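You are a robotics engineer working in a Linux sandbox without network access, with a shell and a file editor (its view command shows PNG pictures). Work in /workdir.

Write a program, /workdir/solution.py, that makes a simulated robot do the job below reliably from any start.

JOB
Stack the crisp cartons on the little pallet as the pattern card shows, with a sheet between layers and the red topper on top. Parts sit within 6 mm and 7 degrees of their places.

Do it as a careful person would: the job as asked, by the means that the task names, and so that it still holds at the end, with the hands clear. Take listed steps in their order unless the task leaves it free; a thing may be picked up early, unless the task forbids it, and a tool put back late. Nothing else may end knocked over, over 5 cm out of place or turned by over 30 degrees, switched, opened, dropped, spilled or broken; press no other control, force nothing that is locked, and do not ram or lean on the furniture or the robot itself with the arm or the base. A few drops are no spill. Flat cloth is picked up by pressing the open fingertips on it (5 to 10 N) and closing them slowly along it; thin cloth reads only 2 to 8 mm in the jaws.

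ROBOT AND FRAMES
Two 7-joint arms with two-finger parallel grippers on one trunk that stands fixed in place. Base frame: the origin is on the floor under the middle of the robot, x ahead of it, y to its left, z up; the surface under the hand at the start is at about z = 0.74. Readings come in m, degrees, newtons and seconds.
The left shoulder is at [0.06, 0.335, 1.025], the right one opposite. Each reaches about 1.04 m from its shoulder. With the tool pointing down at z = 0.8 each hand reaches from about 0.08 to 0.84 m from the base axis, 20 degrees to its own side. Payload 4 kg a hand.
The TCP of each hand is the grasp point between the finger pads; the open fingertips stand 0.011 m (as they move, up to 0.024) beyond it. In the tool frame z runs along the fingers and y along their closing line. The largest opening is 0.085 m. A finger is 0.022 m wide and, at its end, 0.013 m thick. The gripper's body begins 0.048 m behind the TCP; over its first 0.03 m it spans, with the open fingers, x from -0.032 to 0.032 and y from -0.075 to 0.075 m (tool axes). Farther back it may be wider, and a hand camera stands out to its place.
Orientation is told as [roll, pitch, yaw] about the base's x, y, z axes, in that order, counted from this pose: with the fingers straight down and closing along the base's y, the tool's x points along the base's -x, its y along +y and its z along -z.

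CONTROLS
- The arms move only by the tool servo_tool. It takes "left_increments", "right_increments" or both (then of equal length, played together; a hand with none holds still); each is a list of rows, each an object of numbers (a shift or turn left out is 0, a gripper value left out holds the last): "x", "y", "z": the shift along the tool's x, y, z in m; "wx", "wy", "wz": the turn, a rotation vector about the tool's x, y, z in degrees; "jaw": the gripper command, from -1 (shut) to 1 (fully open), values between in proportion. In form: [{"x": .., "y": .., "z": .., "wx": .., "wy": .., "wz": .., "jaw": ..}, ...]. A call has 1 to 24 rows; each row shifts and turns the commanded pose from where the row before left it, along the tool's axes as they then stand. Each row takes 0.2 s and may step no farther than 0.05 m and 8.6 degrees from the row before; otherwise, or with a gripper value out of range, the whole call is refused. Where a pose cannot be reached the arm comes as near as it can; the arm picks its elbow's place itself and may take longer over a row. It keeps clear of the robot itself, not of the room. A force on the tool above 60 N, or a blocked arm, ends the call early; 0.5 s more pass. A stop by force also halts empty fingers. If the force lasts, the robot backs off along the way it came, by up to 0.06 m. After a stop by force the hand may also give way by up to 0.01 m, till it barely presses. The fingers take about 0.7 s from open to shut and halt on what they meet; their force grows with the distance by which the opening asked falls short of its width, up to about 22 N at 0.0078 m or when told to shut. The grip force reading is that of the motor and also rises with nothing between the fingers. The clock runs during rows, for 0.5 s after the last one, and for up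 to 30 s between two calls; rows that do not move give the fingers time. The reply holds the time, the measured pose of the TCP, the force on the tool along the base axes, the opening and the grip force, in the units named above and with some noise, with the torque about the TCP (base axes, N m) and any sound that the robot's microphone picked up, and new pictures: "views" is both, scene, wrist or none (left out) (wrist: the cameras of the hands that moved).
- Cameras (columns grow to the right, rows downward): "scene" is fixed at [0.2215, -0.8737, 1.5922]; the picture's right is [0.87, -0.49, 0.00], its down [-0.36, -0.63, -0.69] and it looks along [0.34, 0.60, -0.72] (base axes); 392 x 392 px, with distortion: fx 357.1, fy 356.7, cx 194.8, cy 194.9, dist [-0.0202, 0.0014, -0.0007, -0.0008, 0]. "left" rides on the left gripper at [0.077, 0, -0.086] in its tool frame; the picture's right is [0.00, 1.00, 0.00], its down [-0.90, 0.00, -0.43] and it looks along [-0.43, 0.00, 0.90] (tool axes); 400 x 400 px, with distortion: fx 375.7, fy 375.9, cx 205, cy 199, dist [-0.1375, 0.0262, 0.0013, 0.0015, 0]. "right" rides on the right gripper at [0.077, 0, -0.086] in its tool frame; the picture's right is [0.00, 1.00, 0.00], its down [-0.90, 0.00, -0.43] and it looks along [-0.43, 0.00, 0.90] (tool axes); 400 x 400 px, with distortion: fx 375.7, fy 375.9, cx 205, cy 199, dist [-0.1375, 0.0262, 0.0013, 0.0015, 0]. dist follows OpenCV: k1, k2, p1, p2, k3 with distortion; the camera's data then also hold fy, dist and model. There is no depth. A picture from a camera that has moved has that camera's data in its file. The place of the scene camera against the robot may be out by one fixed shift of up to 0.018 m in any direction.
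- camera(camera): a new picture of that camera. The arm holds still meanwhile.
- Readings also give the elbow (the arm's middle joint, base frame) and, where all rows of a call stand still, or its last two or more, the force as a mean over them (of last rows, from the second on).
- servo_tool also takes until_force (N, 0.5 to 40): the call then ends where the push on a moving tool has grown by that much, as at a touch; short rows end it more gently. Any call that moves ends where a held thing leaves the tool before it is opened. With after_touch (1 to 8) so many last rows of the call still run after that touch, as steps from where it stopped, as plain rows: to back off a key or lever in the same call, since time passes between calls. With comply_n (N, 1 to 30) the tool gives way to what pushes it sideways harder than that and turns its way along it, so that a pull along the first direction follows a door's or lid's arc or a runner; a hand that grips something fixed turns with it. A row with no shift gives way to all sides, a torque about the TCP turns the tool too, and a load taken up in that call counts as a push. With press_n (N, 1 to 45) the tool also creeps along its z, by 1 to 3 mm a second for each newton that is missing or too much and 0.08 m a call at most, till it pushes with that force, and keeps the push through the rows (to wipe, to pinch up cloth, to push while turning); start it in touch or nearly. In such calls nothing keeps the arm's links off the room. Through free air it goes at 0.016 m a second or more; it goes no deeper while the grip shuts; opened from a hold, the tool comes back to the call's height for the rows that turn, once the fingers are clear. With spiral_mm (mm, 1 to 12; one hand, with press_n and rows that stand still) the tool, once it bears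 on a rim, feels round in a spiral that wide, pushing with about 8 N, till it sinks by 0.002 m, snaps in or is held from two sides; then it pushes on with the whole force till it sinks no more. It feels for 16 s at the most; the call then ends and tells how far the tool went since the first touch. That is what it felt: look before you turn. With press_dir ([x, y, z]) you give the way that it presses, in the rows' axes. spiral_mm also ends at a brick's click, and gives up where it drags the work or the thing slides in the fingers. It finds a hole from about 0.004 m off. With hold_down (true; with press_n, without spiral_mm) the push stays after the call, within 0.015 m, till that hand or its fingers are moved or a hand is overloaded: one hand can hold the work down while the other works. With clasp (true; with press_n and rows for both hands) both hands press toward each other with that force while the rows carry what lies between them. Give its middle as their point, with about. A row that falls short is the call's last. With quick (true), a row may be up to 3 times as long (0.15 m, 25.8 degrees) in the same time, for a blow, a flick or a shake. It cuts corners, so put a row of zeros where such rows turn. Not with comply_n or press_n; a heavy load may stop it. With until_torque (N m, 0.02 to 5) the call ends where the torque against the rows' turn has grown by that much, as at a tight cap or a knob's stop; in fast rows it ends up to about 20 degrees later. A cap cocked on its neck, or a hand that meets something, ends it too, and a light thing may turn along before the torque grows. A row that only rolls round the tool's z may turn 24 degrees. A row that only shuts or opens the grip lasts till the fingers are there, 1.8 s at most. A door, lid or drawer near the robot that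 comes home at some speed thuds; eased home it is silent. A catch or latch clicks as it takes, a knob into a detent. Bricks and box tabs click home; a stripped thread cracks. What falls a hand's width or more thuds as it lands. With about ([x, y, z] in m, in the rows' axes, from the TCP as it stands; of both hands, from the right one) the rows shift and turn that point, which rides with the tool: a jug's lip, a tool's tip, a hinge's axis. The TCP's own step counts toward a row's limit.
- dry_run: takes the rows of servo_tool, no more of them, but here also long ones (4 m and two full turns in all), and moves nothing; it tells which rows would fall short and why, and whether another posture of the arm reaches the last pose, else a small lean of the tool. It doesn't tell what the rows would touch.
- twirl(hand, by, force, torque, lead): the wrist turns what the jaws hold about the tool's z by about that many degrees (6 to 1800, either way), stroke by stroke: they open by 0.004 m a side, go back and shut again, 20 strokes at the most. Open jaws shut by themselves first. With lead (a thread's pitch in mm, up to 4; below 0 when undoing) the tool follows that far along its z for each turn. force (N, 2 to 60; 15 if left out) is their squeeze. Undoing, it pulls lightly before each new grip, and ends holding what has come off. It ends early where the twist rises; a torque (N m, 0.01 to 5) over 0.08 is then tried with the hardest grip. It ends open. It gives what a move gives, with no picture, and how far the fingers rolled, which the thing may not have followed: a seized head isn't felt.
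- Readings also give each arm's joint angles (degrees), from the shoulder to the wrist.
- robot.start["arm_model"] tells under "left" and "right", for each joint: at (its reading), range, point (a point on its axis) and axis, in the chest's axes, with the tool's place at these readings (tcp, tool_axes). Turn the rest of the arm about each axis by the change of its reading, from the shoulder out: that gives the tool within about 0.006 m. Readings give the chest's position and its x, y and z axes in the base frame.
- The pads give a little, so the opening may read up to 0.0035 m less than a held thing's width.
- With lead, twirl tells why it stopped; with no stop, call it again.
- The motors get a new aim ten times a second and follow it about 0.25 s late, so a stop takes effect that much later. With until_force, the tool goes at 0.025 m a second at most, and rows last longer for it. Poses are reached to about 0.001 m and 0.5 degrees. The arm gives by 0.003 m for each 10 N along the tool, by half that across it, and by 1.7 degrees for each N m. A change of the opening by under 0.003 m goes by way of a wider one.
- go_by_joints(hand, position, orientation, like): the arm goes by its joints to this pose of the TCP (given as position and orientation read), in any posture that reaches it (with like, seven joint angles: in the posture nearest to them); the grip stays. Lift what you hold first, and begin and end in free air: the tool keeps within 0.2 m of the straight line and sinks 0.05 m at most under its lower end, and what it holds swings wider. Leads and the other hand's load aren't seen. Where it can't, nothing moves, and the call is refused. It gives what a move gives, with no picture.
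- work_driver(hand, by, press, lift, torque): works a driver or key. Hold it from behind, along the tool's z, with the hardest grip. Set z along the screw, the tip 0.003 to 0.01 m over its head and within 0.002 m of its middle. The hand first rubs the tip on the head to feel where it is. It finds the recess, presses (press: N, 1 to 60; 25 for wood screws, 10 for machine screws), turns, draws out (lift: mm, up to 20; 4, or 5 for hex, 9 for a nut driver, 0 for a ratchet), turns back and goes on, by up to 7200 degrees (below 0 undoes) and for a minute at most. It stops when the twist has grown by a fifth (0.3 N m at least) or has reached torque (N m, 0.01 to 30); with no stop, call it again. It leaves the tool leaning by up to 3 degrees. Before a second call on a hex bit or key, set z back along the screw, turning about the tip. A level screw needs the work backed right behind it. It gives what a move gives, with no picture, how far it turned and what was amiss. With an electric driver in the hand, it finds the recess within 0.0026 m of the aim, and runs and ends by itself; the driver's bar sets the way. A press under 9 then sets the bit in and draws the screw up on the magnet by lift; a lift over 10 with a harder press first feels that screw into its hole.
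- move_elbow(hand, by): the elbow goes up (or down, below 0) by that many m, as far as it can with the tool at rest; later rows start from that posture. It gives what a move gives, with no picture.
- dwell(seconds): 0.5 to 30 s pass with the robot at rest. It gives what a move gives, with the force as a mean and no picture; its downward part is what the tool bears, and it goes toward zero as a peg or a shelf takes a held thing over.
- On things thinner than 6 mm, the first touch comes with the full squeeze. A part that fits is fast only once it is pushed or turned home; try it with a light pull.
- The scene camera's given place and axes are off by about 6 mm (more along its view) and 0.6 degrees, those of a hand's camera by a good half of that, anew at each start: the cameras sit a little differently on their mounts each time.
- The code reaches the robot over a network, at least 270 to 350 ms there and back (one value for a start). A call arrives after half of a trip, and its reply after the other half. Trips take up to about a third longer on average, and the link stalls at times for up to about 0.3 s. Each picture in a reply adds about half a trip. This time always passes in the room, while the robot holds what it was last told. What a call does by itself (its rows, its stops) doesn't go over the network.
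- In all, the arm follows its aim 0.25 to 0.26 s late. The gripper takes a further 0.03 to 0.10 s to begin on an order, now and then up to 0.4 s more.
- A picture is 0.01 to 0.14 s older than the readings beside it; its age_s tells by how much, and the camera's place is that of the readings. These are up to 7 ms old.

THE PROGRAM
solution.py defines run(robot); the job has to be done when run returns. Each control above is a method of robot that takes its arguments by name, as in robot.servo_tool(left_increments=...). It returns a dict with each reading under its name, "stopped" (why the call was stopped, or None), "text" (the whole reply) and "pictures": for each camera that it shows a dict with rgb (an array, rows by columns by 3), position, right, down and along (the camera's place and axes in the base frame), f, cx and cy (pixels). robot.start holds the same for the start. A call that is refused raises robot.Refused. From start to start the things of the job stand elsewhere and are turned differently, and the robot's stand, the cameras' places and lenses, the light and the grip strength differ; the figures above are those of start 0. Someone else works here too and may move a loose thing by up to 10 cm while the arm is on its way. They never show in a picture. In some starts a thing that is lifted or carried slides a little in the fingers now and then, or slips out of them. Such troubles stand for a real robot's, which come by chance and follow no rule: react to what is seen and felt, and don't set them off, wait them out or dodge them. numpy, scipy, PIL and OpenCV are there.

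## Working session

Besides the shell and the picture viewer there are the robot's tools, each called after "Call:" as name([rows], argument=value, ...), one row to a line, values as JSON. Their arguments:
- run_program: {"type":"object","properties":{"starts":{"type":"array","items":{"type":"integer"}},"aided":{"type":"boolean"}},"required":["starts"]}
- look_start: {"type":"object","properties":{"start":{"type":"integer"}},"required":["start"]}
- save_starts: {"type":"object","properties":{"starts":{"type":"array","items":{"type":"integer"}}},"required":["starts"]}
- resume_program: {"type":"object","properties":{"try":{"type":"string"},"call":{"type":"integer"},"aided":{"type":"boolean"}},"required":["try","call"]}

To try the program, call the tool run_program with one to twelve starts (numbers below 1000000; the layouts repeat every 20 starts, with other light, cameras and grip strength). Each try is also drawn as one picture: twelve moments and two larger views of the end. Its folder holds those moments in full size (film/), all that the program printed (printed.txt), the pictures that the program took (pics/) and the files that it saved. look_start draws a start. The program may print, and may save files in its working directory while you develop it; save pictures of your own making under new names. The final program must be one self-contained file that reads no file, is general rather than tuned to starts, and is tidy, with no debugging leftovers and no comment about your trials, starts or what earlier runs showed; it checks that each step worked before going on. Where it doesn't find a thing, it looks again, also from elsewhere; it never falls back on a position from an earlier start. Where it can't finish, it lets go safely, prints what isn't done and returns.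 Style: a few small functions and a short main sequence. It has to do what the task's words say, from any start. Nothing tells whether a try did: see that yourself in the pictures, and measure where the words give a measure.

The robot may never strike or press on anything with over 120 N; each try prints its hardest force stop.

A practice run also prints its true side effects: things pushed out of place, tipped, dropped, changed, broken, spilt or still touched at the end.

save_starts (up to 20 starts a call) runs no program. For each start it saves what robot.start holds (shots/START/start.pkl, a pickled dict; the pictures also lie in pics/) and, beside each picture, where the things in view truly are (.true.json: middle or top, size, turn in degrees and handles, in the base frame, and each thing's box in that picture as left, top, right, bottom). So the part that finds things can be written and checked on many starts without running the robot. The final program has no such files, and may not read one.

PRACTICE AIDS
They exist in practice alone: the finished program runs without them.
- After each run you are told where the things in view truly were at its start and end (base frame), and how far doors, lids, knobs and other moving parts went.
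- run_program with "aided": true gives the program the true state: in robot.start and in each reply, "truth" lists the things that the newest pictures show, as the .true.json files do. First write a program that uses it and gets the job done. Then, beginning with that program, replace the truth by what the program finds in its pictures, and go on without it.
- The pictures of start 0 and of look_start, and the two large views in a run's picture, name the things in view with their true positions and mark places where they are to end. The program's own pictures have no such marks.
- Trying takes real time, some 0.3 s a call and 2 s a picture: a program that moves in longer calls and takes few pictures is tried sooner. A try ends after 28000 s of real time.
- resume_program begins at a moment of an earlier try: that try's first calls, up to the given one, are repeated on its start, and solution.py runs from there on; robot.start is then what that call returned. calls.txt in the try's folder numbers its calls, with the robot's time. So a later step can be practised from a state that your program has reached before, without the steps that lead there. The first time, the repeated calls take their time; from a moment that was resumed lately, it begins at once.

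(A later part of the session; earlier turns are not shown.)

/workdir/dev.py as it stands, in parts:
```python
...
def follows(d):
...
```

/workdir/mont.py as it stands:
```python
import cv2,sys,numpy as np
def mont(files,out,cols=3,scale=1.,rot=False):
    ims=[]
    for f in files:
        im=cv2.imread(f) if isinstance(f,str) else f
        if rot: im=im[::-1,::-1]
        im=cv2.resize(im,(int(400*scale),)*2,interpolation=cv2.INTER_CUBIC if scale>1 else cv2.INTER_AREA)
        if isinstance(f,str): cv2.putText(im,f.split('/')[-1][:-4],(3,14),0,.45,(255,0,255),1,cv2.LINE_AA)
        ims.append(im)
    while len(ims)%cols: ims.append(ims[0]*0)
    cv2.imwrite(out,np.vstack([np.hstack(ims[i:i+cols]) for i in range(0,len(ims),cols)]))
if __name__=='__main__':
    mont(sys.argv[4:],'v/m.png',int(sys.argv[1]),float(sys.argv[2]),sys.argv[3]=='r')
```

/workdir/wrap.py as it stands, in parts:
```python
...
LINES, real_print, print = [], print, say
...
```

```bash
cd /workdir && cat src/c_motion.py
```

```text
# ---------------------------------------------------------------- moving

WRIST = 0.31              # from the TCP back to the middle of the wrist
UPPER_ARM, FOREARM = 0.4208, 0.3143
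REACH = (0.255, 0.730)    # of the wrist from the shoulder
MARGIN = 0.025            # kept round everything on the way
SAG = 0.03                # kept under a load besides
HOVER = 0.06              # over a grip, for a last look
OPEN = 0.085
POSTURE = (-40, 19, -5, 77, 2, 84, 66)    # the joints of a parked arm


class Mishap(Exception):
    """A step didn't work; the job may go on after another look."""


@lru_cache(maxsize=None)
def hand_points(opening):
    return box_edges(hand_shape(opening), 0.008)[0]


def headroom(points, things, margin):
    """How far these points have to rise to pass over the things and over any stray carton."""
    floor = np.full(len(points), TABLE + CARTON[2])
    for at, half in boxes_of(things):
        top = at[2, 3] + np.abs(at[2, :3]) @ half
        if top > floor.min() + 0.002:
            over = distance(points * (1, 1, 0) + (0, 0, at[2, 3]), [(at, half)]) < margin
            floor[over] = np.maximum(floor[over], top)
    return np.max(floor + margin - points[:, 2])


def rows_through(tools):
    """Rows for servo_tool that lead from the first of these poses straight through the others."""
    rows = []
    for last, tool in zip(tools, tools[1:]):
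        step = inv(last) @ tool
        turn = Rotation.from_matrix(step[:3, :3]).as_rotvec(degrees=True)
        count = int(max(np.linalg.norm(step[:3, 3]) / 0.04, np.linalg.norm(turn) / 8.4)) + 1
        for i in range(count):
            shift = Rotation.from_rotvec(-turn * i / count, degrees=True).apply(step[:3, 3])
            rows.append(dict(zip(("x", "y", "z", "wx", "wy", "wz"), (np.r_[shift, turn] / count).tolist())))
    return rows


class Arm:
    def __init__(self, robot, side):
        self.robot, self.side, self.reading = robot, side, robot.start
        self.sign = 1 if side == "left" else -1
        self.shoulder = np.array([0.06, 0.335 * self.sign, 1.025])
        self.home = frame(0.42, 0.60 * self.sign, 1.08, yaw=150 * self.sign) @ FINGERS_DOWN
        self.camera = Camera(apply(inv(self.tool), robot.start["pictures"][side]["position"]))
        self.asked = OPEN   # the opening last asked for
        self.load = None    # the thing in the fingers
        self.grip = None    # the tool's pose in that thing's frame
        self.taken = None   # the hand's picture of the thing as it was gripped, and its pose then

    @property
    def tool(self):
        position, orientation = (self.reading[f"{self.side}_{name}"] for name in ("position", "orientation"))
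        return frame(*position, *orientation) @ FINGERS_DOWN

    @property
    def opening(self):
        return self.reading[f"{self.side}_grip_width"]

    @property
    def holds(self):
        return self.opening > self.asked + 0.0014

    def bearing(self, tool):
        """The wrist's place from the shoulder, and how far the last joint is wound up (0 to 360)."""
        wrist = apply(tool, (0, 0, -WRIST)) - self.shoulder
        heading = np.degrees(np.arctan2(wrist[1], wrist[0]))
        return wrist, (self.sign * (angles(tool @ FINGERS_DOWN)[2] - heading) + 20) % 360 - 20, heading

    def wrist_joints(self, tool):
        """How far the wrist is bent and rolled at this pose, with the elbow up."""
        wrist = apply(tool, (0, 0, -WRIST)) - self.shoulder
        span = np.linalg.norm(wrist)
        ahead = wrist / span
        down = (ahead * ahead[2] - (0, 0, 1)) / np.hypot(*ahead[:2])
        angle = np.arccos((FOREARM ** 2 + span ** 2 - UPPER_ARM ** 2) / (2 * FOREARM * span))
        x, y, z = (np.cos(angle) * ahead + np.sin(angle) * down) @ tool[:3, :3]
        return np.degrees([np.arctan2(np.hypot(x, y), z), abs(np.arctan2(y, x))])

    def strain(self, tool):
        """0 for a pose that is easy to work at, more near the arm's limits, infinite beyond them."""
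        tilt = np.degrees(np.arccos(np.clip(-tool[2, 2], -1, 1)))
        if tilt > 75 or tool[0, 2] < -0.45:
            return np.inf
        wrist, wind, _ = self.bearing(tool)
        low, high = np.linalg.norm(wrist), np.linalg.norm(wrist + (0, 0, CARTON[2] + MARGIN + SAG))
        at_other_arm = wrist[0] < 0 or np.hypot(wrist[0], wrist[1] + 2 * self.shoulder[1]) < 0.2
        if low < REACH[0] or max(low, high) > REACH[1] or abs(wind - 180) > 145 or at_other_arm:
            return np.inf
        bend, roll = self.wrist_joints(tool)
        if bend > 106 or roll > 150:
            return np.inf
        stretch = max(0, high - 0.67) + max(0, 0.29 - np.hypot(*wrist[:2]))
        return stretch / 0.04 + (roll / 155) ** 6 + (tilt / 24) ** 2

    def outline(self, tool, sag):
        """Points on the hand, and on the load as low as it may come by sliding."""
        points = apply(tool, hand_points(round(self.opening, 3)))
        if self.load:
            points = np.vstack([points, apply(shifted(tool @ inv(self.grip), z=-sag), EDGES[self.load.kind][0])])
        return points

    def within_reach(self, tool):
        """The pose, drawn toward the shoulder if the arm is too short for it."""
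        x, y, z = apply(tool, (0, 0, -WRIST)) - self.shoulder
        excess = max(0, 1 - np.sqrt((REACH[1] ** 2 - z * z) / (x * x + y * y)))
        return shifted(tool, -excess * x, -excess * y)

    def swing(self, goal):
        """Poses that lead round the shoulder to the goal."""
        ends = []
        for tool in (self.tool, goal):
            x, y, _ = tool[:3, 3] - self.shoulder
            _, wind, heading = self.bearing(tool)
            ends.append(np.r_[np.hypot(x, y), np.arctan2(y, x), tool[2, 3],
                              angles(tool @ FINGERS_DOWN)[:2], heading + self.sign * wind])
        count = int(max(np.linalg.norm((goal - self.tool)[:3, 3]) / 0.028,
                        np.linalg.norm((ends[1] - ends[0])[3:]) / 8)) + 2
        line, done = np.linspace(*ends, count), np.linspace(0, 1, count)[:, None]
        haste = max(1, abs(ends[1][5] - ends[0][5]) / 90)    # a long turn is made with the fingers down
        line[:, 3:5] = sum(end[3:5] * np.maximum(1 - haste * way, 0) for end, way in zip(ends, (done, 1 - done)))
        return [frame(*self.shoulder[:2] + radius * np.array([np.cos(swing), np.sin(swing)]), *rest) @ FINGERS_DOWN
                for radius, swing, *rest in line]

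    def raised(self, tools, things, caution):
        """These poses, just high enough to clear everything, after a lift straight up."""
        needed = [tool[2, 3] + max(0, headroom(self.outline(tool, caution * SAG), things, caution * MARGIN))
                  for tool in tools]
        apart = np.abs(np.arange(len(tools)) - np.arange(len(tools))[:, None])
        heights = (needed - 0.025 * np.maximum(apart - 1, 0)).max(1)
        tools = [self.within_reach(shifted(tool, z=height - tool[2, 3])) for tool, height in zip(tools, heights)]
        return [shifted(self.tool, z=min(0.08, heights[0] - self.tool[2, 3])), *tools]

    def route(self, goal, things):
        """The way to the goal, with as much to spare as the wrist allows."""
        routes = [self.raised(self.swing(goal), things, caution) for caution in (1, 0.5, 0.2)]
        return min(routes, key=lambda tools: max(self.wrist_joints(tool)[0] for tool in tools[1:]) > 115)

    def play(self, rows, **options):
        """Runs the rows; gives why they were stopped, if they were."""
        for first in range(0, len(rows), 24):
            self.reading = self.robot.servo_tool(**{f"{self.side}_increments": rows[first:first + 24]}, **options)
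            if self.load:
                self.load.pose = self.tool @ inv(self.grip)
                if not self.holds:
                    lost, self.load = self.load, None
                    lost.pose = frame(z=-1)
                    raise Mishap(f"the {lost.kind} part left the fingers")
            if self.reading["stopped"]:
                return self.reading["stopped"]
        return None

    def move(self, *tools):
        for first in range(0, len(tools), 22):
            leg = tools[first:first + 22]
            if self.play(rows_through([self.tool, *leg])):
                raise Mishap("the hand met something on its way")
            if np.linalg.norm((leg[-1] - self.tool)[:3, 3]) > 0.03:
                raise Mishap("the hand doesn't reach its way")

    def settle(self, *tools):
        for _ in range(4):
            self.move(*tools)
            tools, error = tools[-1:], inv(tools[-1]) @ self.tool
            if np.linalg.norm(error[:3, 3]) < 0.0007 and np.abs(angles(error)).max() < 0.5:
                return
        if np.linalg.norm(error[:3, 3]) > 0.003:
            raise Mishap("the hand doesn't reach its place")

    def feel(self, tool, force):
        """Goes slowly to this pose or to a touch; gives the distance that a touch has left."""
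        for legs in range(int(np.linalg.norm((tool - self.tool)[:3, 3]) / 0.04) + 1, 0, -1):
            goal = shifted(tool, *(self.tool - tool)[:3, 3] * (legs - 1) / legs)
            if self.play(rows_through([self.tool, goal]), until_force=force):
                return np.linalg.norm((tool - self.tool)[:3, 3])
        return 0

    def unwind(self):
        """Goes home by the joints, high over the bench, if the arm is in an unusual posture."""
        if np.abs(np.subtract(self.reading[f"{self.side}_joint angles"], POSTURE)).max() > 60:
            with suppress(Mishap, self.robot.Refused):
                self.move(shifted(self.tool, z=max(0, 1.12 - self.tool[2, 3])))
                self.reading = self.robot.go_by_joints(
                    hand=self.side, position=(self.home[:3, 3] + (0, 0, 0.04)).tolist(),
                    orientation=angles(self.home @ FINGERS_DOWN).tolist(), like=list(POSTURE))

    def set_fingers(self, opening):
        self.asked = opening
        if abs(opening - self.opening) > 0.001:
            self.play([{"jaw": 2 * opening / OPEN - 1}, {"x": 0}])

    def look(self):
        self.play([{"x": 0}] * 2, views="wrist")
        return View(self.reading["pictures"][self.side], self.camera, self.tool, self.opening)


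# ---------------------------------------------------------------- planning

DEPTH = 0.010      # of the TCP under the top of what it grips
RELEASE = 0.010    # how much wider than a thing the fingers open to let it go
PLAYS = (0.005, 0.008, 0.012, 0.017, 0.025, 0.05)    # how much wider they may come to grip it
SHIFTS = (0, 0.014, 0.028, 0.040, 0.055, 0.072)      # of a grip from the middle of a thing

# The tool's pose in the thing's frame, and the angle by which the fingers may come askew.
Grip = namedtuple("Grip", "cost pose width slant")
Plan = namedtuple("Plan", "cost arm thing grip opening place act", defaults=(None, None))


@lru_cache(maxsize=None)
def grips(kind, plain):
    """The ways to grip such a thing; plain ones come from its top, near its middle."""
    middle, size = SHAPES[kind][-1]
    shifts, leans = (SHIFTS[:2], (0, 25)) if plain else (SHIFTS, (0, 25, 45))
    slants = (0, 20, 40) if kind == "sheet" and not plain else (0,)
    choices = [np.union1d(values, np.negative(values)) for values in (shifts, leans, slants)]
    found = []
    for turn in Rotation.create_group("O").as_matrix().round():
        side = frame(*middle)
        side[:3, :3] = turn
        length, width, height = np.abs(size @ turn)
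        if width < 0.07 and (turn[2, 2] > 0 or kind == "sheet" or not plain):
            found += [Grip(abs(shift) / 0.02 + abs(slant) / 8,
                           side @ frame(x=shift, z=height / 2 - DEPTH, pitch=lean) @ FINGERS_DOWN, width, slant)
                      for shift, lean, slant in itertools.product(*choices) if abs(shift) < length / 2 - 0.005]
    return found


def grip_tool(thing, grip):
    return thing.pose @ grip.pose @ frame(roll=grip.slant) if grip.slant else thing.pose @ grip.pose


def around(point, things):
    return [thing for thing in things if np.linalg.norm((thing.place - point)[:2]) < 0.26]


def hand_room(tool, opening, things):
    """The least distance of the hand from the things and the table."""
    near, points = around(apply(tool, (0, 0, -0.08)), things), apply(tool, hand_points(round(opening, 3)))
    edges = np.vstack([np.zeros((1, 3))] + [thing.edges() for thing in near])
    return min(points[:, 2].min() - TABLE, distance(points, boxes_of(near)).min(),
               distance(edges, boxes_at(tool, hand_shape(opening))).min())


def thing_room(thing, place, things):
    """The least distance of the thing, at this place, from what stands beside it."""
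    edges = Thing(thing.kind, place).edges()
    floor = edges[:, 2].min() + SKIRT * (thing.kind == "topper") + 0.005
    beside = [other for other in around(place[:3, 3], things) if other.edges()[:, 2].max() > floor]
    return distance(edges, boxes_of(beside, but=thing)).min()


def place_room(plan, grip, things):
    """The least room round the hand and the thing when it is set down."""
    others = [other for other in things if other is not plan.thing]
    return min(hand_room(plan.place @ grip, plan.grip.width + RELEASE, others),
               thing_room(plan.thing, plan.place, others) + 0.002)


def tightness(room):
    return np.inf if room < 0.0013 else max(0, 0.008 - room) / 0.003


def pickups(arms, thing, choices, things, plays=PLAYS):
    """Those of these grips that an arm reaches and has room for, as plans without a place."""
    found = []
    for grip in choices:
        tool = grip_tool(thing, grip)
        strains = {arm: arm.strain(tool) for arm in arms}
        if min(strains.values()) < np.inf:
            openings = [min(OPEN, grip.width + play) for play in plays]
            rooms = [min(hand_room(tool, opening, things), 0.012) for opening in openings]
            cost = grip.cost + tightness(max(rooms)) + 3 * sum(tried is grip for tried in thing.tried)
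            found += [Plan(cost + strain, arm, thing, grip, openings[np.argmax(rooms)])
                      for arm, strain in strains.items() if cost + strain < np.inf]
    return found


def best_plan(picks, places, things, act):
    """The cheapest way to go on from one of these pickups to one of these places."""
    options = [pick._replace(cost=pick.cost + pick.arm.strain(place @ pick.grip.pose), place=place, act=act)
               for pick in picks for place in places]
    best, least = None, np.inf
    for plan in sorted(options, key=lambda plan: plan.cost):
        if plan.cost < least:
            cost = plan.cost + tightness(place_room(plan, plan.grip.pose, things))
            if cost < least:
                best, least = plan._replace(cost=cost), cost
    return best


def least_strain(arms, thing, place):
    """A rough cost of bringing the thing to this place, by reach alone."""
    straight = [grip.pose for grip in grips(thing.kind, True) if grip.cost == 0 and grip.pose[2, 2] < -0.99]
    return min(6, *(sum(min(arm.strain(pose @ grip) for grip in straight) for pose in (thing.pose, place))
                    for arm in arms))
```

```bash
cd /workdir && cat src/d_job.py
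```

```text
# ---------------------------------------------------------------- the bench

STOCK = {"pallet": 1, **dict.fromkeys(COLOURS, 4), "sheet": 2, "topper": 1}
# The share of its edges that the pictures must bear out for a new find.
FOUND = {"sheet": 0.63, "topper": 0.6, "pallet": 0.7, **dict.fromkeys(COLOURS, 0.7)}
# Places of the TCP (x, y, yaw) from which the hands look over the bench.
LOOKOUTS = {"right": ((0.50, -0.13, -20), (0.55, -0.15, -90), (0.55, -0.42, -90), (0.48, -0.50, -180),
                      (0.50, -0.20, -180), (0.42, -0.55, -270), (0.58, -0.33, -270)),
            "left": ((0.45, 0.00, 90), (0.58, 0.15, 90), (0.55, 0.26, 180),
                     (0.48, 0.05, 180), (0.41, 0.32, 270), (0.57, 0.15, 270))}


class Unfinished(Exception):
    """The job can't go on."""


class Bench:
    """The two arms and what is known about the things."""

    def __init__(self, robot):
        self.right, self.left = self.arms = Arm(robot, "right"), Arm(robot, "left")
        self.built, self.loose = [], []
        self.level = TABLE

    @property
    def things(self):
        return self.built + self.loose

    def of(self, kind):
        return [thing for thing in self.loose if thing.kind == kind]

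    def park(self, arm):
        if np.linalg.norm((arm.tool - arm.home)[:3, 3]) > 0.05:
            try:
                arm.move(*arm.route(arm.home, self.things))
            finally:
                arm.unwind()

    def travel(self, arm, goal):
        """Brings the hand to the goal, or as near over it as is clear."""
        self.park(self.left if arm is self.right else self.right)
        arm.move(*arm.route(goal, [thing for thing in self.things if thing is not arm.load]))

    def look_from(self, arm, x, y, z, yaw):
        self.travel(arm, frame(x, y, z, yaw=yaw) @ FINGERS_DOWN)
        return arm.look()

    def look_over(self, attempt):
        views = []
        for arm in self.arms:
            arm.set_fingers(OPEN)
            outward = attempt * arm.sign
            views += [self.look_from(arm, x - 0.015 * attempt, y + 0.05 * outward, 1.10 + 0.02 * attempt, yaw + 15 * outward)
                      for x, y, yaw in LOOKOUTS[arm.side]]
        return views

    def look_closely(self, arm, x, y, z):
        arm.set_fingers(OPEN)
        return [self.look_from(arm, x, y - 0.04 * side, z + 0.17, 90 * side) for side in (-1, 1)]

    def rough_finds(self, kind, views, count):
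        """Guesses at where things of this kind are, on the table or on the stack."""
        if kind == "pallet":
            return guesses(kind, frame(z=TABLE + PALLET_HEIGHT), TABLE + PALLET_HEIGHT, views, [], count)
        if kind == "sheet":
            found = guesses(kind, frame(z=TABLE + 0.085, roll=90), TABLE + 0.125, views, self.things, count + 1)
            return found + guesses(kind, frame(z=self.level + SHEET[2] / 2), self.level + SHEET[2], views, self.things, 1)
        found = []
        for floor in {TABLE, max(TABLE, self.level - SKIRT * (kind == "topper"))}:
            if kind == "topper":
                plates = guesses(kind, frame(z=floor), floor + TOPPER_PLATE, views, self.things, 1)
                found += [Thing(kind, plate.pose @ frame(yaw=yaw)) for plate in plates for yaw in (0, 90)]
            else:
                found += guesses(kind, frame(z=floor + CARTON[2] / 2), floor + CARTON[2], views, self.things, count)
        return found

    def missing(self):
        return {kind: count - sum(thing.kind == kind for thing in self.things)
                for kind, count in STOCK.items() if sum(thing.kind == kind for thing in self.things) < count}

    def has_room_for(self, find):
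        """Whether a new find is clear of the known things, and not within the stack."""
        buried = (self.built and np.abs(find.place - self.built[0].place)[:2].max() < 0.085
                  and find.edges()[:, 2].max() < self.level)
        return not buried and not any(overlap(thing, find) for thing in self.things)

    def update(self, views):
        """Keeps the loose things that the pictures bear out, and finds the missing ones."""
        things = self.things
        self.loose = [thing for thing in self.loose if still_there(thing, views, things)]
        for kind, count in self.missing().items():
            finds = [(locate(find, views, [thing for thing in self.things if not overlap(thing, find)]), find)
                     for find in self.rough_finds(kind, views, count + 2)]
            if self.built and sum(share > 0.88 and self.has_room_for(find) for share, find in finds) < count:
                finds += [(share - 0.1, find) for share, find in strays(kind, views[-13:], self.things, 4)]
            for share, find in sorted(finds, key=lambda pair: -pair[0]):
                if kind in self.missing() and share > FOUND[kind] and self.has_room_for(find):
                    face_up(find, views, self.things)
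                    self.loose.append(find)

    def first_look(self):
        """Finds the things and, with the surest of them, the error of the cameras' mounts."""
        for arm in self.arms:
            arm.unwind()
        views = self.look_over(0)
        cameras = [arm.camera for arm in self.arms]
        for _ in range(3):
            cartons = [find for colour in COLOURS for find in self.rough_finds(colour, views, 4)]
            for camera in cameras:
                aim(camera, cartons, views)
        self.loose = cartons
        fit(cartons, views, reaches=(6, 6, 5, 5, 4, 4, 3, 2, 2), cameras=cameras)
        self.survey(views)
        if not self.of("pallet"):
            raise Unfinished("the pallet wasn't found")
        pallet = self.of("pallet")[0]
        views += self.look_closely(self.left, *pallet.place + (0, 0.25, 0.02))
        views += self.look_closely(self.right, *pallet.place)
        sure = [thing for thing in self.loose if thing.kind in ("pallet", *COLOURS)]
        fit(sure, views, [thing for thing in self.loose if thing not in sure], (4, 3, 2, 2, 2), cameras=cameras)
        self.update(views)
        self.settle_level([pallet], pallet.place[2])
        if "sheet" not in self.missing():
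            x, y, _ = np.mean([sheet.place for sheet in self.of("sheet")], axis=0)
            self.built.append(Thing("rack", frame(x, y, TABLE, yaw=angles(self.of("sheet")[0].pose)[2])))
        return frame(*pallet.place, yaw=angles(pallet.pose)[2] % 180 - 90)

    def survey(self, views=None):
        """Looks over the whole bench, and again from elsewhere while something is missing."""
        views = views or self.look_over(0)
        self.update(views)
        for attempt in (1, 2):
            if self.missing():
                views += self.look_over(attempt)
                self.update(views)

    def settle_level(self, things, top):
        self.built += things
        self.loose = [thing for thing in self.loose if thing not in things]
        self.level = top


def overlap(one, other):
    core = other.place + (other.edges() - other.place) * (0.85 if other.kind in COLOURS else 1)
    return np.linalg.norm(one.place - other.place) < 0.03 or np.mean(distance(core, one.boxes()) < -0.003) > 0.05


# ---------------------------------------------------------------- handling

SEATED = 0.6    # the misfit up to which a part counts as in its place


def misfit(thing, place):
    """How far the thing is from its place, as a share of what is allowed."""
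    error = inv(place) @ thing.pose
    period = 90 if thing.kind == "sheet" else 180
    turns = (angles(error) + (180, 180, period / 2)) % (360, 360, period) - (180, 180, period / 2)
    return max(np.linalg.norm(error[:3, 3]) / 0.006, np.abs(turns).max() / 7)


def centred(grip, meant):
    """The grip as the fingers make it: they leave only shifts and a turn in their own plane."""
    error = inv(meant) @ grip
    return meant @ frame(x=error[0, 3], z=error[2, 3], pitch=angles(error)[1])


def pick_up(bench, plan):
    arm, thing, expected = plan.arm, plan.thing, plan.thing.pose
    thing.tried.append(plan.grip)
    bench.travel(arm, backed(grip_tool(thing, plan.grip), HOVER))
    arm.set_fingers(OPEN)
    if not still_there(thing, [arm.look()], bench.things) or misfit(thing, expected) > 1.5:
        raise Mishap(f"the {thing.kind} part isn't where it was")
    arm.set_fingers(plan.opening)
    tool = grip_tool(thing, plan.grip)
    arm.settle(backed(tool, HOVER), backed(tool, 0.04))
    if arm.feel(tool, 4) > 0.005:
        arm.move(backed(arm.tool, HOVER))
        raise Mishap(f"the fingers landed on something at the {thing.kind} part")
    arm.set_fingers(max(0, plan.grip.width - (0.0044 if thing.kind in COLOURS else 0.006)))
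    arm.grip = centred(inv(thing.pose) @ arm.tool, plan.grip.pose)
    arm.taken = arm.look(), arm.tool @ inv(arm.grip)
    if not arm.holds or not sits_well(plan, bench.things):
        let_go(arm, plan.opening)
        raise Mishap(f"the {thing.kind} part wasn't gripped as meant")
    arm.load = thing


def sits_well(plan, things):
    """Whether the opening and the picture show the thing in the fingers about as it should be."""
    thing, (view, pose) = plan.thing, plan.arm.taken
    if thing.kind == "sheet" or has_fallen(thing):
        return True
    seen, others = Thing(thing.kind, pose), [other for other in things if other is not thing]
    share = locate(seen, [view], others, gripped, (0.04, 0.002, 0.006, 0.03))
    return (share > 0.35 and abs((inv(pose) @ seen.pose)[0, 3]) < 0.007
            and plan.arm.opening < plan.grip.width + 0.005)


def check_grip(arm):
    """Sees how the load sits in the fingers now; it may have slid."""
    view, thing = arm.look(), arm.load
    seen = Thing(thing.kind, thing.pose)
    follow, least = (follow_slide, 0.85) if thing.kind in COLOURS else (follow_edges, 0.7)
    if follow(seen, *arm.taken, view) < least:
        raise Mishap(f"the {thing.kind} part has slid far in the fingers")
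    arm.grip = centred(inv(seen.pose) @ arm.tool, arm.grip)
    thing.pose = arm.tool @ inv(arm.grip)


def let_go(arm, opening):
    arm.load = None
    arm.set_fingers(opening)
    arm.move(backed(arm.tool, HOVER + 0.01))


def lower(arm, place, rim):
    """Lowers the load till it stands; where it meets a rim, tries a little to each side."""
    for x, y in ((0, 0), (1, 1), (-1, -1), (1, -1), (-1, 1)):
        goal = shifted(place, 0.002 * x, 0.002 * y)
        check_grip(arm)
        arm.settle(shifted(goal @ arm.grip, z=rim + 0.006))
        if arm.feel(shifted(goal @ arm.grip, z=-0.025), 2.5) < 0.031:
            return
        arm.move(shifted(goal @ arm.grip, z=rim + 0.012))
    raise Mishap(f"the {arm.load.kind} part doesn't go down into its place")


def release(bench, plan):
    """Lets go of the thing and sees that it stays there."""
    arm, thing = plan.arm, plan.thing
    let_go(arm, plan.grip.width + RELEASE)
    thing.pose = plan.place
    arm.set_fingers(OPEN)
    if not still_there(thing, [arm.look()], bench.things):
        raise Mishap(f"the {thing.kind} part isn't where it was set down")


def put_on_stack(bench, plan):
    arm, thing, place = plan.arm, plan.thing, plan.place
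    rim = SKIRT * (thing.kind == "topper")
    bench.travel(arm, shifted(place @ arm.grip, z=rim + 0.03))
    check_grip(arm)
    if place_room(plan, arm.grip, bench.things) < 0:
        raise Mishap(f"the {thing.kind} part has slid too far to be set down here")
    arm.settle(shifted(place @ arm.grip, z=thing.place[2] - place[2, 3]))
    if arm.feel(shifted(place @ arm.grip, z=rim + 0.012), 3) > 0.005:
        raise Mishap(f"the {thing.kind} part landed on something")
    lower(arm, place, rim)
    release(bench, plan)


def put_on_table(bench, plan):
    arm, tool = plan.arm, plan.place @ plan.arm.grip
    bench.travel(arm, shifted(tool, z=0.03))
    arm.settle(shifted(tool, z=plan.thing.place[2] - plan.place[2, 3]))
    if not 0 < arm.feel(shifted(tool, z=-0.025), 2.5) < 0.025 + SAG:
        raise Mishap(f"the {plan.thing.kind} part doesn't come down on the table")
    release(bench, plan)


def carry(put, bench, plan):
    """Brings a thing to its place; if it can't be set down there, back to where it was."""
    origin = plan.thing.pose
    pick_up(bench, plan)
    try:
        put(bench, plan)
        plan.thing.tried = []
    finally:
        if plan.arm.load:
            put_on_table(bench, plan._replace(place=origin))


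def stack(bench, plan):
    carry(put_on_stack, bench, plan)


def set_aside(bench, plan):
    carry(put_on_table, bench, plan)


def push(bench, arm, opening, start, end):
    """Comes down beside a thing and pushes it, with the flank of the fingers."""
    bench.travel(arm, shifted(start, z=0.05))
    arm.set_fingers(opening)
    arm.settle(shifted(start, z=max(0.02, TABLE + 0.095 - start[2, 3])))
    if arm.feel(start, 2) < 0.003:
        arm.feel(end, 3)
        back = (start - end)[:3, 3]
        arm.move(shifted(arm.tool, *0.008 * back / np.linalg.norm(back)))
    arm.move(shifted(arm.tool, z=0.05))


def shove(bench, plan):
    push(bench, plan.arm, plan.opening, grip_tool(plan.thing, plan.grip), plan.place @ plan.grip.pose)
    plan.thing.pose = plan.place
    if not still_there(plan.thing, bench.look_closely(plan.arm, *plan.thing.place + (0, 0, 0.05)), bench.things):
        raise Mishap(f"the {plan.thing.kind} part isn't where it was pushed to")


def find_on_stack(bench, sheet):
    views = bench.look_closely(bench.right, *bench.built[0].place[:2], bench.level)
    if locate(sheet, views, bench.things, spread=(0.04, 0.04, 0.5)) < FOUND["sheet"]:
        raise Mishap("the sheet isn't on the stack")


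def lay_sheet(bench, plan):
    """Lays a sheet on the stack, far edge first, and draws the finger from under the near one."""
    arm, sheet, normal = plan.arm, plan.thing, plan.thing.pose[:3, 2]
    x, y, _ = bench.built[0].place
    pick_up(bench, plan)
    lifted = shifted(arm.tool, *0.055 * (normal * normal[2] + (0, 0, 1)))
    if stands_up(plan.thing):
        arm.move(lifted, shifted(lifted, *(x + 0.13, y - 0.04, 1.09) - lifted[:3, 3]))
    else:
        arm.move(lifted)
    tool = plan.place @ arm.grip
    bench.travel(arm, tool)
    arm.settle(shifted(tool, z=0.025))
    arm.feel(tool, 2)
    arm.load = None
    arm.set_fingers(OPEN)
    arm.feel(shifted(arm.tool, z=-0.025), 3)
    arm.move(shifted(arm.tool, y=-0.05), shifted(arm.tool, y=-0.06, z=0.10))
    sheet.pose = shifted(bench.built[0].pose, y=-0.025, z=bench.level + SHEET[2] / 2 - bench.built[0].place[2])
    find_on_stack(bench, sheet)


def square_sheet(bench, sheet, place):
    """Pushes the edge that sticks out most till it is flush with the cartons."""
    arm = bench.right
    sides = [frame(*place[:3, 3], yaw=angles(place)[2] + yaw) for yaw in (0, 90, 180, 270)]
    out, side = max(((apply(inv(side), sheet.edges())[:, 0].max(), side) for side in sides), key=lambda pair: pair[0])
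    start, flush = (side @ frame(x=edge + 0.011, z=fingertip(OPEN) - 0.008) for edge in (out + 0.008, SHEET[0] / 2 + 0.001))
    turn = min((frame(yaw=yaw) @ FINGERS_DOWN for yaw in (0, 180)), key=lambda turn: arm.strain(start @ turn) + (turn[0, 0] > 0) * 0.1)
    push(bench, arm, OPEN, start @ turn, flush @ turn)
    find_on_stack(bench, sheet)


def set_down(arm):
    """Lowers whatever the hand still holds onto what is under it, and lets go."""
    if arm.load:
        arm.feel(shifted(arm.tool, z=TABLE + 0.03 - arm.tool[2, 3]), 3)
        let_go(arm, OPEN)


def recover(bench):
    for arm in bench.arms:
        set_down(arm)
        bench.park(arm)
    bench.survey()


# ---------------------------------------------------------------- choosing the next move

UPRIGHT = [frame(z=TABLE + CARTON[2] / 2, yaw=yaw) for yaw in (0, 90, 180, 270)]
# On either end, with the top looking at the robot or to a side.
ON_END = [frame(z=TABLE + CARTON[0] / 2, pitch=90, yaw=yaw) @ frame(yaw=end) for yaw in (90, 180, 270) for end in (0, 180)]


def has_fallen(thing):
    return thing.kind in COLOURS and thing.pose[2, 2] < 0.995


def stands_up(sheet):
    return abs(sheet.pose[2, 2]) < 0.2


def first(options):
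    return next(filter(None, options), None)


def stacking(bench, candidates, places):
    """The best way to fill the first of the places that leaves the others easy to reach."""
    costs = np.array([[least_strain(bench.arms, thing, place) for place in places[1:]] for thing in candidates])
    picks = []
    for i, thing in enumerate(candidates):
        rest = np.delete(costs, i, axis=0)
        later = rest[linear_sum_assignment(rest)].sum()
        picks += [pick._replace(cost=pick.cost + later)
                  for pick in pickups(bench.arms, thing, grips(thing.kind, True), bench.things)]
    return best_plan(picks, [places[0], places[0] @ frame(yaw=180)], bench.things, stack)


def laying(bench, sheets, places):
    """The best way to bring the first sheet aslant over the stack, its far edge a little short of its place."""
    sheet = sheets[0]
    aslant = places[0] @ frame(0, SHEET[1] / 2 - 0.022, 0.006, roll=-25) @ frame(y=-SHEET[1] / 2)
    places = [aslant @ frame(roll=roll, yaw=yaw) for roll in (0, 180) for yaw in (0, 90, 180, 270)]
    return first(best_plan(pickups([bench.right], sheet, grips("sheet", plain), bench.things), places, bench.things, lay_sheet)
                 for plain in (stands_up(sheet), False))


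def moves_aside(bench, carton, lies):
    """Ways to stand the carton on free parts of the table, those nearest to the pallet first."""
    x, y, _ = bench.built[0].place
    picks = pickups(bench.arms, carton, grips(carton.kind, False), bench.things)
    for aside, ahead, side in itertools.product(np.arange(0.2, 0.56, 0.05), np.arange(-0.06, 0.19, 0.06), (1, -1)):
        places = [shifted(lie, x + ahead, y + side * aside) for lie in lies]
        places = [place for place in places if thing_room(carton, place, bench.things) > 0.025]
        yield best_plan(picks, places, bench.things, set_aside)


def shoves(bench, carton):
    """Ways to push a carton that is hemmed in along its length."""
    for length, yaw in itertools.product((0.04, 0.07, 0.10), (0, 180)):
        ahead = frame(*carton.place[:2], TABLE + 0.063, yaw=angles(carton.pose)[2] + yaw)
        behind = [inv(carton.pose) @ ahead @ frame(x=-CARTON[0] / 2 - 0.017, yaw=turn) @ FINGERS_DOWN for turn in (0, 180)]
        place = shifted(carton.pose, *length * ahead[:3, 0])
        x, y, _ = place[:3, 3] - bench.built[0].place
        if carton.place[2] < TABLE + 0.036 and -0.13 < x < 0.23 and abs(y) < 0.56:
            picks = pickups(bench.arms, carton, [Grip(0, pose, 0.005, 0) for pose in behind], bench.things, [RELEASE])
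            yield best_plan(picks, [place], bench.things, shove)


def leading_to(goal, plans):
    """The first of these plans after which the goal can be planned."""
    for plan in itertools.islice(filter(None, plans), 6):
        before, plan.thing.pose = plan.thing.pose, plan.place
        possible, plan.thing.pose = goal(), before
        if possible:
            return plan
    return None


def righting(bench, carton):
    """A way to stand a fallen carton upright, or else on its end, from where that can be done."""
    def upright():
        return first(moves_aside(bench, carton, UPRIGHT))
    return upright() or leading_to(upright, moves_aside(bench, carton, ON_END))


def making_room(bench, goal, spots):
    """A move of a carton near these spots after which the goal can be planned."""
    def nearness(thing):
        return np.linalg.norm(thing.place - spots, axis=1).min()
    cartons = sorted((thing for thing in bench.loose if thing.kind in COLOURS and nearness(thing) < 0.16), key=nearness)
    return (first(leading_to(goal, moves_aside(bench, carton, UPRIGHT)) for carton in cartons)
            or first(leading_to(goal, shoves(bench, carton)) for carton in cartons))


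def next_move(bench, candidates, places):
    """Rights a fallen carton, or else brings a part to the first of the places; makes room if need be."""
    goals = [(partial(righting, bench, thing), [thing.place]) for thing in bench.loose if has_fallen(thing)]
    standing = [thing for thing in candidates if not has_fallen(thing)]
    bring = laying if candidates[0].kind == "sheet" else stacking
    goals.append((partial(bring, bench, standing, places), [places[0][:3, 3], *(thing.place for thing in standing)]))
    return first(goal() or making_room(bench, goal, spots) for goal, spots in goals)


# ---------------------------------------------------------------- the job

def pattern(pallet):
    """The levels of the stack from the bottom up: kind, places and the height of the top."""
    base = pallet
    for colour, hand in LAYERS:
        if base is not pallet:
            yield "sheet", [shifted(base, z=SHEET[2] / 2)], base[2, 3] + SHEET[2]
            base = shifted(base, z=SHEET[2])
        yield colour, [base @ frame(yaw=hand * yaw) @ frame(PINWHEEL[1], hand * PINWHEEL[0], CARTON[2] / 2, yaw=90)
                       for yaw in (0, 90, 180, 270)], base[2, 3] + CARTON[2]
        base = shifted(base, z=CARTON[2])
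    yield "topper", [base @ frame(z=-SKIRT, yaw=90)], base[2, 3] - SKIRT + TOPPER_HEIGHT


def seated_at(bench, kind, places):
    return [thing for thing in bench.of(kind) if min(misfit(thing, place) for place in places) < SEATED]


def next_step(bench, kind, places, top):
    """Brings one part of this level. Gives True once a look from above shows all in their places."""
    seated = seated_at(bench, kind, places)
    empty = [place for place in places if all(misfit(thing, place) >= SEATED for thing in seated)]
    candidates = [thing for thing in bench.of(kind) if thing not in seated]
    if not empty:
        views = bench.look_closely(bench.right, *bench.built[0].place[:2], top - 0.02)
        if not all(still_there(thing, views, bench.things) for thing in seated):
            raise Mishap(f"a {kind} part isn't where it was set down")
        return seated_at(bench, kind, places) == seated
    if not candidates:
        raise Mishap(f"a {kind} part wasn't found")
    candidates.sort(key=lambda thing: np.linalg.norm(thing.place - empty[0][:3, 3]))
    if kind == "sheet" and abs(candidates[0].place[2] - empty[0][2, 3]) < 0.006 and candidates[0].pose[2, 2] > 0.99:
        square_sheet(bench, candidates[0], empty[0])
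        return False
    plan = next_move(bench, candidates, empty)
    if not plan:
        raise Mishap(f"no way was found to bring a {kind} part")
    plan.act(bench, plan)
    return False


def build_level(bench, kind, places, top):
    mishap = None
    for _ in range(len(places) + 16):
        try:
            if mishap:
                print("Looking again:", mishap)
                recover(bench)
            mishap = None
            if next_step(bench, kind, places, top):
                return bench.settle_level(seated_at(bench, kind, places), top)
        except Mishap as trouble:
            mishap = trouble
    raise Unfinished(f"the {kind} level and all above it; {mishap or 'it stays out of place'}")


def run(robot):
    bench = Bench(robot)
    try:
        for level in pattern(bench.first_look()):
            build_level(bench, *level)
        print("The stack is complete.")
    except (Unfinished, Mishap, robot.Refused) as reason:
        print("Not done:", reason)
    for arm in bench.arms:
        with suppress(Mishap, robot.Refused):
            set_down(arm)
            bench.park(arm)
```

```bash
cd /workdir && cat wrap.py dev.py lg.sh ed.py; ls runs | tail -30; ls runs/020_start802
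```

```text
# ================================================================ development only
import pickle, time, warnings
warnings.simplefilter('ignore')
np.set_printoptions(precision=1, suppress=True, linewidth=200)
MAX_MISHAPS, MAX_CLOCK, VIEW_CAP = 5, 2200, 20
LOG, STATE = [], {"truth": [], "clock": 0, "n": 0, "t0": time.time()}


CHAOS, STOP = None, 'False'
RNG = None


def chaos(plan):
    STATE["drop"] = None
    if CHAOS is None:
        return False
    kind = plan.thing.kind
    count = STATE.setdefault("drops", [])
    if plan.act.__name__ != 'set_aside' and eval(CHAOS):
        count.append(kind)
        return True


class Spy:
    def __init__(self, robot):
        self.robot, self.start, self.Refused = robot, robot.start, robot.Refused

    def __getattr__(self, name):
        def call(**k):
            key = next((x for x in k if x.endswith("_increments")), None)
            if STATE.get("drop") is not None and name == "servo_tool" and len(k[key]) > 2:
                rows = [dict(x) for x in k[key]]
                if STATE["drop"] < len(rows):
                    rows[STATE["drop"]]["jaw"] = min(1, 2 * (STATE["width"] + 0.022) / OPEN - 1)
                    rows = (rows + [{"x": 0}] * 3)[:min(23, STATE["drop"] + 3)]
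                    k[key] = rows + [{"jaw": 2 * STATE["asked"] / OPEN - 1}]
                    say("  !! test drop in row", STATE["drop"])
                    STATE["drop"] = None
                else:
                    STATE["drop"] -= len(rows)
            r = getattr(self.robot, name)(**k)
            STATE["n"] += 1
            STATE["clock"] = r.get("clock", STATE["clock"])
            if r.get("pictures"):
                STATE["truth"] = r.get("truth", [])
            LOG.append((STATE["n"], name, k, r))
            side = "left" if "left_increments" in k or k.get("hand") == "left" else "right"
            if (r.get("stopped") and "as much as" not in r["stopped"]) or r.get("heard"):
                say("  !!", side, r.get("stopped"), r.get("heard"), r[side + "_position"], r[side + "_grip_width"])
            j = r.get(side + "_joint angles")
            if name == "go_by_joints":
                say("  by joints", side, j)
            if j and STATE["n"] > STATE.get("warned", -99) + 20 and (j[1] < 0 or abs(j[0]) > 120 or abs(j[2]) > 150 or abs(j[6]) > 172 or j[3] > 143):
                STATE["warned"] = STATE["n"]
                say("  joints", side, j, r[side + "_position"])
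            return r
        return call


def say(*a):
    LINES.append(" ".join(map(str, ("[%d %.0fs]" % (STATE["n"], STATE["clock"]), *a))))
    if str(a[0]).startswith(("Look", "Not", "The", "end", "  !!")):
        real_print(LINES[-1][:150])


LINES, real_print, print = [], print, say


def true_error(thing):
    def kind(t):
        w = t["name"].split()
        return w[0] if w[-1] == "carton" else w[-1]
    c = [t for t in STATE["truth"] if kind(t) == thing.kind]
    if not c:
        return None
    t = min(c, key=lambda t: np.linalg.norm(thing.place - t["centre"]))
    p = apply(thing.pose, (0, 0, {"topper": TOPPER_HEIGHT / 2, "pallet": -0.016}.get(thing.kind, 0)))
    per = 90 if thing.kind == "sheet" else 180
    return np.r_[(p - t["centre"]) * 1e3, (angles(thing.pose)[2] - t["yaw"] + per / 2) % per - per / 2, t["tilt"]]


def traced():
    g = globals()
    real = dict(g)

    def locate_(thing, views, others, freedom=resting, **k):
        before = thing.pose
        share = real["locate"](thing, views, others, freedom, **k) if "spread" not in k or True else 0
        if len(views) <= 2:
            e = inv(before) @ thing.pose
            say("   locate", thing.kind, freedom.__name__, "%.2f" % share, "moved", e[:3, 3] * 1e3, angles(e), "err", true_error(thing))
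            LOG.append((STATE["n"], "locate", dict(kind=thing.kind, before=before, after=thing.pose, share=share, free=freedom.__name__,
                        others=[(o.kind, o.pose) for o in others if o is not thing], n=len(views), mount=views[0].camera.mount, grey=views[0].camera.grey), None))
        return share
    g["locate"] = lambda thing, views, others, freedom=resting, spread=None: locate_(thing, views, others, freedom, **({"spread": spread} if spread else {}))

    def pick_up_(bench, plan):
        say("pick", plan.thing.kind, plan.arm.side, "cost %.1f" % plan.cost, plan.thing.place * 1e3, "->", plan.place[:3, 3] * 1e3, plan.act.__name__, "grip", plan.grip.cost, plan.grip.slant, angles(grip_tool(plan.thing, plan.grip) @ FINGERS_DOWN), angles(plan.place @ plan.grip.pose @ FINGERS_DOWN), plan.opening)
        real["pick_up"](bench, plan)
        if chaos(plan):
            STATE["drop"] = int(RNG.integers(3, 8) if plan.thing.kind == "sheet" else RNG.integers(3, 15))
            STATE["width"], STATE["asked"] = plan.arm.opening, plan.arm.asked
        say("   held", plan.arm.opening, plan.arm.reading[plan.arm.side + "_gripper_force"])
    g["pick_up"] = pick_up_

    def let_go_(arm, opening):
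        STATE["drop"] = None
        real["let_go"](arm, opening)
    g["let_go"] = let_go_

    def follow_(thing, then, pose_then, now):
        before = thing.pose
        alike = real["follow_slide"](thing, then, pose_then, now)
        e = inv(before) @ thing.pose
        say("   follow", thing.kind, "%.2f" % alike, "moved", e[:3, 3] * 1e3, angles(e), "err", true_error(thing))
        LOG.append((STATE["n"], "follow", dict(kind=thing.kind, before=before, after=thing.pose, then=pose_then, mount=now.camera.mount, grey=now.camera.grey), None))
        return alike
    g["follow_slide"] = follow_

    def shove_(bench, plan):
        say("shove", plan.thing.kind, plan.arm.side, plan.thing.place * 1e3, "->", plan.place[:3, 3] * 1e3)
        real["shove"](bench, plan)
    shove_.__name__ = "shove"
    g["shove"] = shove_

    def move_(bench, candidates, places):
        t0 = time.time()
        LOG.append((STATE["n"], "state", dict(built=[(t.kind, t.pose) for t in bench.built], loose=[(t.kind, t.pose) for t in bench.loose], level=bench.level), None))
        plan = real["next_move"](bench, candidates, places)
        say("planned in %.0f s" % (time.time() - t0))
        return plan
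    g["next_move"] = move_

    def sits_(plan, things):
        ok = real["sits_well"](plan, things)
        thing, pose = plan.thing, plan.arm.taken[1]
        say("   sits", thing.kind, ok, "err", true_error(Thing(thing.kind, pose)))
        return ok
    g["sits_well"] = sits_

    def recover_(bench):
        STATE["mishaps"] = STATE.get("mishaps", 0) + 1
        if STATE["mishaps"] > MAX_MISHAPS or STATE["clock"] > MAX_CLOCK:
            raise Unfinished("development cap")
        real["recover"](bench)
    g["recover"] = recover_

    update = Bench.update

    def update_(self, views):
        update(self, views)
        if self.missing() and len(views) > VIEW_CAP and self.built:
            raise Unfinished("development cap: %s" % self.missing())
        say("update: missing", self.missing(), " ".join("%s%d,%d,%d/%d%s" % (t.kind[0], *t.place * 1e3, angles(t.pose)[2], "" if t.pose[2, 2] > .999 else "T%d" % np.degrees(np.arccos(t.pose[2, 2]))) for t in self.loose) if self.missing() or self.built else "",
            [(a.camera.mount[:3, 3] * 1e3, angles(a.camera.mount)) for a in self.arms] if not self.built else "")
    Bench.update = update_

    level = Bench.settle_level

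    def level_(self, things, top):
        say("LEVEL done", things[0].kind, [true_error(t) for t in things], "real %.0f" % (time.time() - STATE["t0"]))
        level(self, things, top)
        if eval(STOP):
            raise Unfinished("development stop")
    Bench.settle_level = level_


real_run = run


def run(robot):
    global RNG, SEED
    SEED = int(robot.start['pictures']['scene']['rgb'].sum())
    RNG = np.random.default_rng(SEED)
    traced()
    try:
        real_run(Spy(robot))
    finally:
        pickle.dump(LOG, open("log.pkl", "wb"))
        open("full.txt", "w").write("\n".join(LINES))
        say("end, real %.0f" % (time.time() - STATE["t0"]))
import pickle,glob,time,sys
for f in sorted(glob.glob('/workdir/src/[abcd]_*.py')): exec(open(f).read())
from mont import mont
Camera.__init__.__defaults__=((.0768,0,-.085),)
def mkview(r,h,cams):
    return View(r['pictures'][h],cams[h],frame(*r[h+'_position'],*r[h+'_orientation'])@FINGERS_DOWN,r[h+'_grip_width'])
def load(d):
    L=pickle.load(open(d+'/log.pkl','rb')); cams={'left':Camera(),'right':Camera()}
    V=[mkview(r,h,cams) for t,h,r in L[1:] if r['pictures']]
    T=[]
    for t,h,r in L:
        for x in r.get('truth',[]):
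            if not any(o['name']==x['name'] and np.linalg.norm(np.subtract(o['centre'],x['centre']))<.01 for o in T): T.append(x)
    return V,cams,T
def kindof(t):
    w=t['name'].split()
    return w[0] if w[-1]=='carton' else w[-1]
def err(th,T):
    c=[t for t in T if kindof(t)==th.kind]
    t=min(c,key=lambda t:np.linalg.norm(th.place[:2]-t['centre'][:2]))
    yaw=np.degrees(np.arctan2(th.pose[1,0],th.pose[0,0]))
    return np.r_[(th.place[:2]-t['centre'][:2])*1e3,(yaw-t['yaw']+90)%180-90]
def draw(v,things,scale=2):
    im=cv2.resize(v.lens['rgb'][...,::-1],None,fx=scale,fy=scale,interpolation=cv2.INTER_CUBIC)
    for th in things:
        m,s=visible_edges(th,v,boxes_of(things,but=th))
        if not len(m): continue
        n,o=edge_offsets(v,m,s,2.5)
        for a,b,oo in zip(v.project(m-.25*s),v.project(m+.25*s),o):
            cv2.line(im,*[tuple(np.int32(((q+.5)*scale-.5)*16)) for q in (a,b)],(0,255,0) if abs(oo)<1.3 else (255,0,255),1,cv2.LINE_AA,4)
    return im
def locs(d,free=None,kind=None):
    L=pickle.load(open(d+'/log.pkl','rb')); P=[]; out=[]
    for n,name,k,r in L:
        if r and r.get('pictures'): P.append((n,r))
        if name=='locate' and free in (None,k['free']) and kind in (None,k['kind']):
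            V=[]
            for m,r in P[-k['n']:]:
                h=list(r['pictures'])[0]; c=Camera(); c.mount=k['mount']; c.greys=[k['grey']]*8
                V.append(mkview(r,h,{h:c})); V[-1].reply=r; V[-1].side=h
            out.append((n,k,V))
    return out
def follows(d):
    L=pickle.load(open(d+'/log.pkl','rb')); out=[]; then=None; prev=None
    for n,name,k,r in L:
        if r and r.get('pictures'):
            h=list(r['pictures'])[0]; w=r[h+'_grip_width']
            if w<.052 and (prev is None or prev>.052): then=r
            prev=w; now=r
        if name=='follow':
            c=Camera(); c.mount=k['mount']; c.greys=[k['grey']]*8
            V=[mkview(x,h,{h:c}) for x in (then,now)]; V[0].reply=then; V[1].reply=now
            out.append((n,k,*V))
    return out
def calls(d,a,b):
    for n,name,k,r in pickle.load(open(d+'/log.pkl','rb')):
        if r and a<=n<=b:
            h='left' if 'left_increments' in k else 'right'
            print(n,h[0],len(k.get(h+'_increments',[])),{x:y for x,y in k.items() if 'incr' not in x},r[h+'_position'],r[h+'_orientation'],r[h+'_grip_width'],r[h+'_gripper_force'],r[h+'_force'],(r['stopped'] or '')[:60],r.get('heard',''))
class Replay:
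    """Bench whose looks come from a log."""
    def __init__(s,d):
        s.L=[r for n,name,k,r in pickle.load(open(d+'/log.pkl','rb')) if r and r.get('pictures')]
        from tr import start
        s.start=start(0); s.i=0; s.T=[]
        for r in s.L[:16]:
            for x in r.get('truth',[]):
                if not any(o['name']==x['name'] and np.linalg.norm(np.subtract(o['centre'],x['centre']))<.01 for o in s.T): s.T.append(x)
        s.bench=b=Bench(s); s.V=[]
        def look_from(arm,*a):
            r=s.L[s.i]; s.i+=1; assert arm.side in r['pictures'],'no such picture'
            s.V.append(mkview(r,arm.side,{arm.side:arm.camera})); s.V[-1].reply=r; return s.V[-1]
        b.look_from=look_from
        for a in b.arms: a.set_fingers=lambda o:None
# lg.sh RUN START FROM TO : log lines between call numbers
awk -v a=$3 -v b=$4 '{n=substr($1,2)+0; if(n>=a&&n<=b)print}' runs/$1_start$2/full.txt | sed -E 's/ s[0-9,-]+,825\/[0-9T-]+//g; s/ +/ /g' | grep -v "planned in [0-9] s" | cut -c1-${5:-190}
def sub(f,a,b,n=1):
    s=open(f).read(); assert s.count(a)>=1,(f,a); open(f,'w').write(s.replace(a,b) if n==0 else s.replace(a,b,n))
def between(f,a,b,new):
    s=open(f).read(); i=s.index(a); j=s.index(b,i) if b else len(s); open(f,'w').write(s[:i]+new+s[j:])
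A,B,C,D=['/workdir/src/'+x for x in('a_geom.py','b_vision.py','c_motion.py','d_job.py')]
W='/workdir/wrap.py'
018_start735
018_start736
019_start741
019_start742
019_start746
019_start748
019_start750
019_start753
019_start755
019_start758
020_start800
020_start801
020_start802
020_start803
020_start804
020_start805
020_start806
020_start807
020_start808
020_start809
020_start815
020_start818
026_start2007
026_start2009
026_start2031
026_start2041
026_start2044
026_start2047
026_start2058
026_start2092
calls.txt
film
film.png
full.txt
log.pkl
pics
printed.txt
solution.py
```

```bash
cd /workdir && export OMP_NUM_THREADS=1 && cat > t54.py <<'EOF'
from dev import *
np.set_printoptions(precision=1,suppress=True,linewidth=220)
import os
F=[]
for d in sorted(glob.glob('runs/020_start*')):
    if not os.path.exists(d+'/log.pkl'): print('no log',d); continue
    for n,k,a,b in follows(d):
        F.append((d[5:],n,k,{x:(a.reply[x] if x!='truth' else a.reply[x]) for x in a.reply if x!='text'},{x:b.reply[x] for x in b.reply if x!='text'}))
print(len(F))
# keep small: split in chunks
for i in range(0,len(F),30): pickle.dump(F[i:i+30],open('firsts/follow%02d.pkl'%(i//30),'wb'))
EOF
time python3 t54.py; ls -la firsts | tail -20; df -h . | tail -1
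```

```text
292
-rw-r--r--  1 agent agent  7757940 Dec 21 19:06 020_start815.pkl
-rw-r--r--  1 agent agent  7757576 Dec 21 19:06 020_start818.pkl
-rw-r--r--  1 agent agent  7757585 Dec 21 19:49 026_start2007.pkl
-rw-r--r--  1 agent agent  7757654 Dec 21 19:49 026_start2009.pkl
-rw-r--r--  1 agent agent  7757574 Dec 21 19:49 026_start2031.pkl
-rw-r--r--  1 agent agent  7757922 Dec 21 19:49 026_start2041.pkl
-rw-r--r--  1 agent agent  7757978 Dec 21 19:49 026_start2044.pkl
-rw-r--r--  1 agent agent  7757494 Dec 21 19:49 026_start2047.pkl
-rw-r--r--  1 agent agent  7757470 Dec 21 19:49 026_start2058.pkl
-rw-r--r--  1 agent agent  7757800 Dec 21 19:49 026_start2092.pkl
-rw-r--r--  1 agent agent 21800503 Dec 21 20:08 follow00.pkl
-rw-r--r--  1 agent agent 21800902 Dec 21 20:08 follow01.pkl
-rw-r--r--  1 agent agent 22285130 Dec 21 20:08 follow02.pkl
-rw-r--r--  1 agent agent 22285482 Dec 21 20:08 follow03.pkl
-rw-r--r--  1 agent agent 22286010 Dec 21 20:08 follow04.pkl
-rw-r--r--  1 agent agent 21800136 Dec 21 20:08 follow05.pkl
-rw-r--r--  1 agent agent 21801005 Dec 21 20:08 follow06.pkl
-rw-r--r--  1 agent agent 21799866 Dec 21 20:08 follow07.pkl
-rw-r--r--  1 agent agent 21801888 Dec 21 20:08 follow08.pkl
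-rw-r--r--  1 agent agent 15986525 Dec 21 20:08 follow09.pkl
/dev/vda        252G  5.5G   76G   7% /
real	0m7.221s
user	0m4.790s
sys	0m1.586s
```

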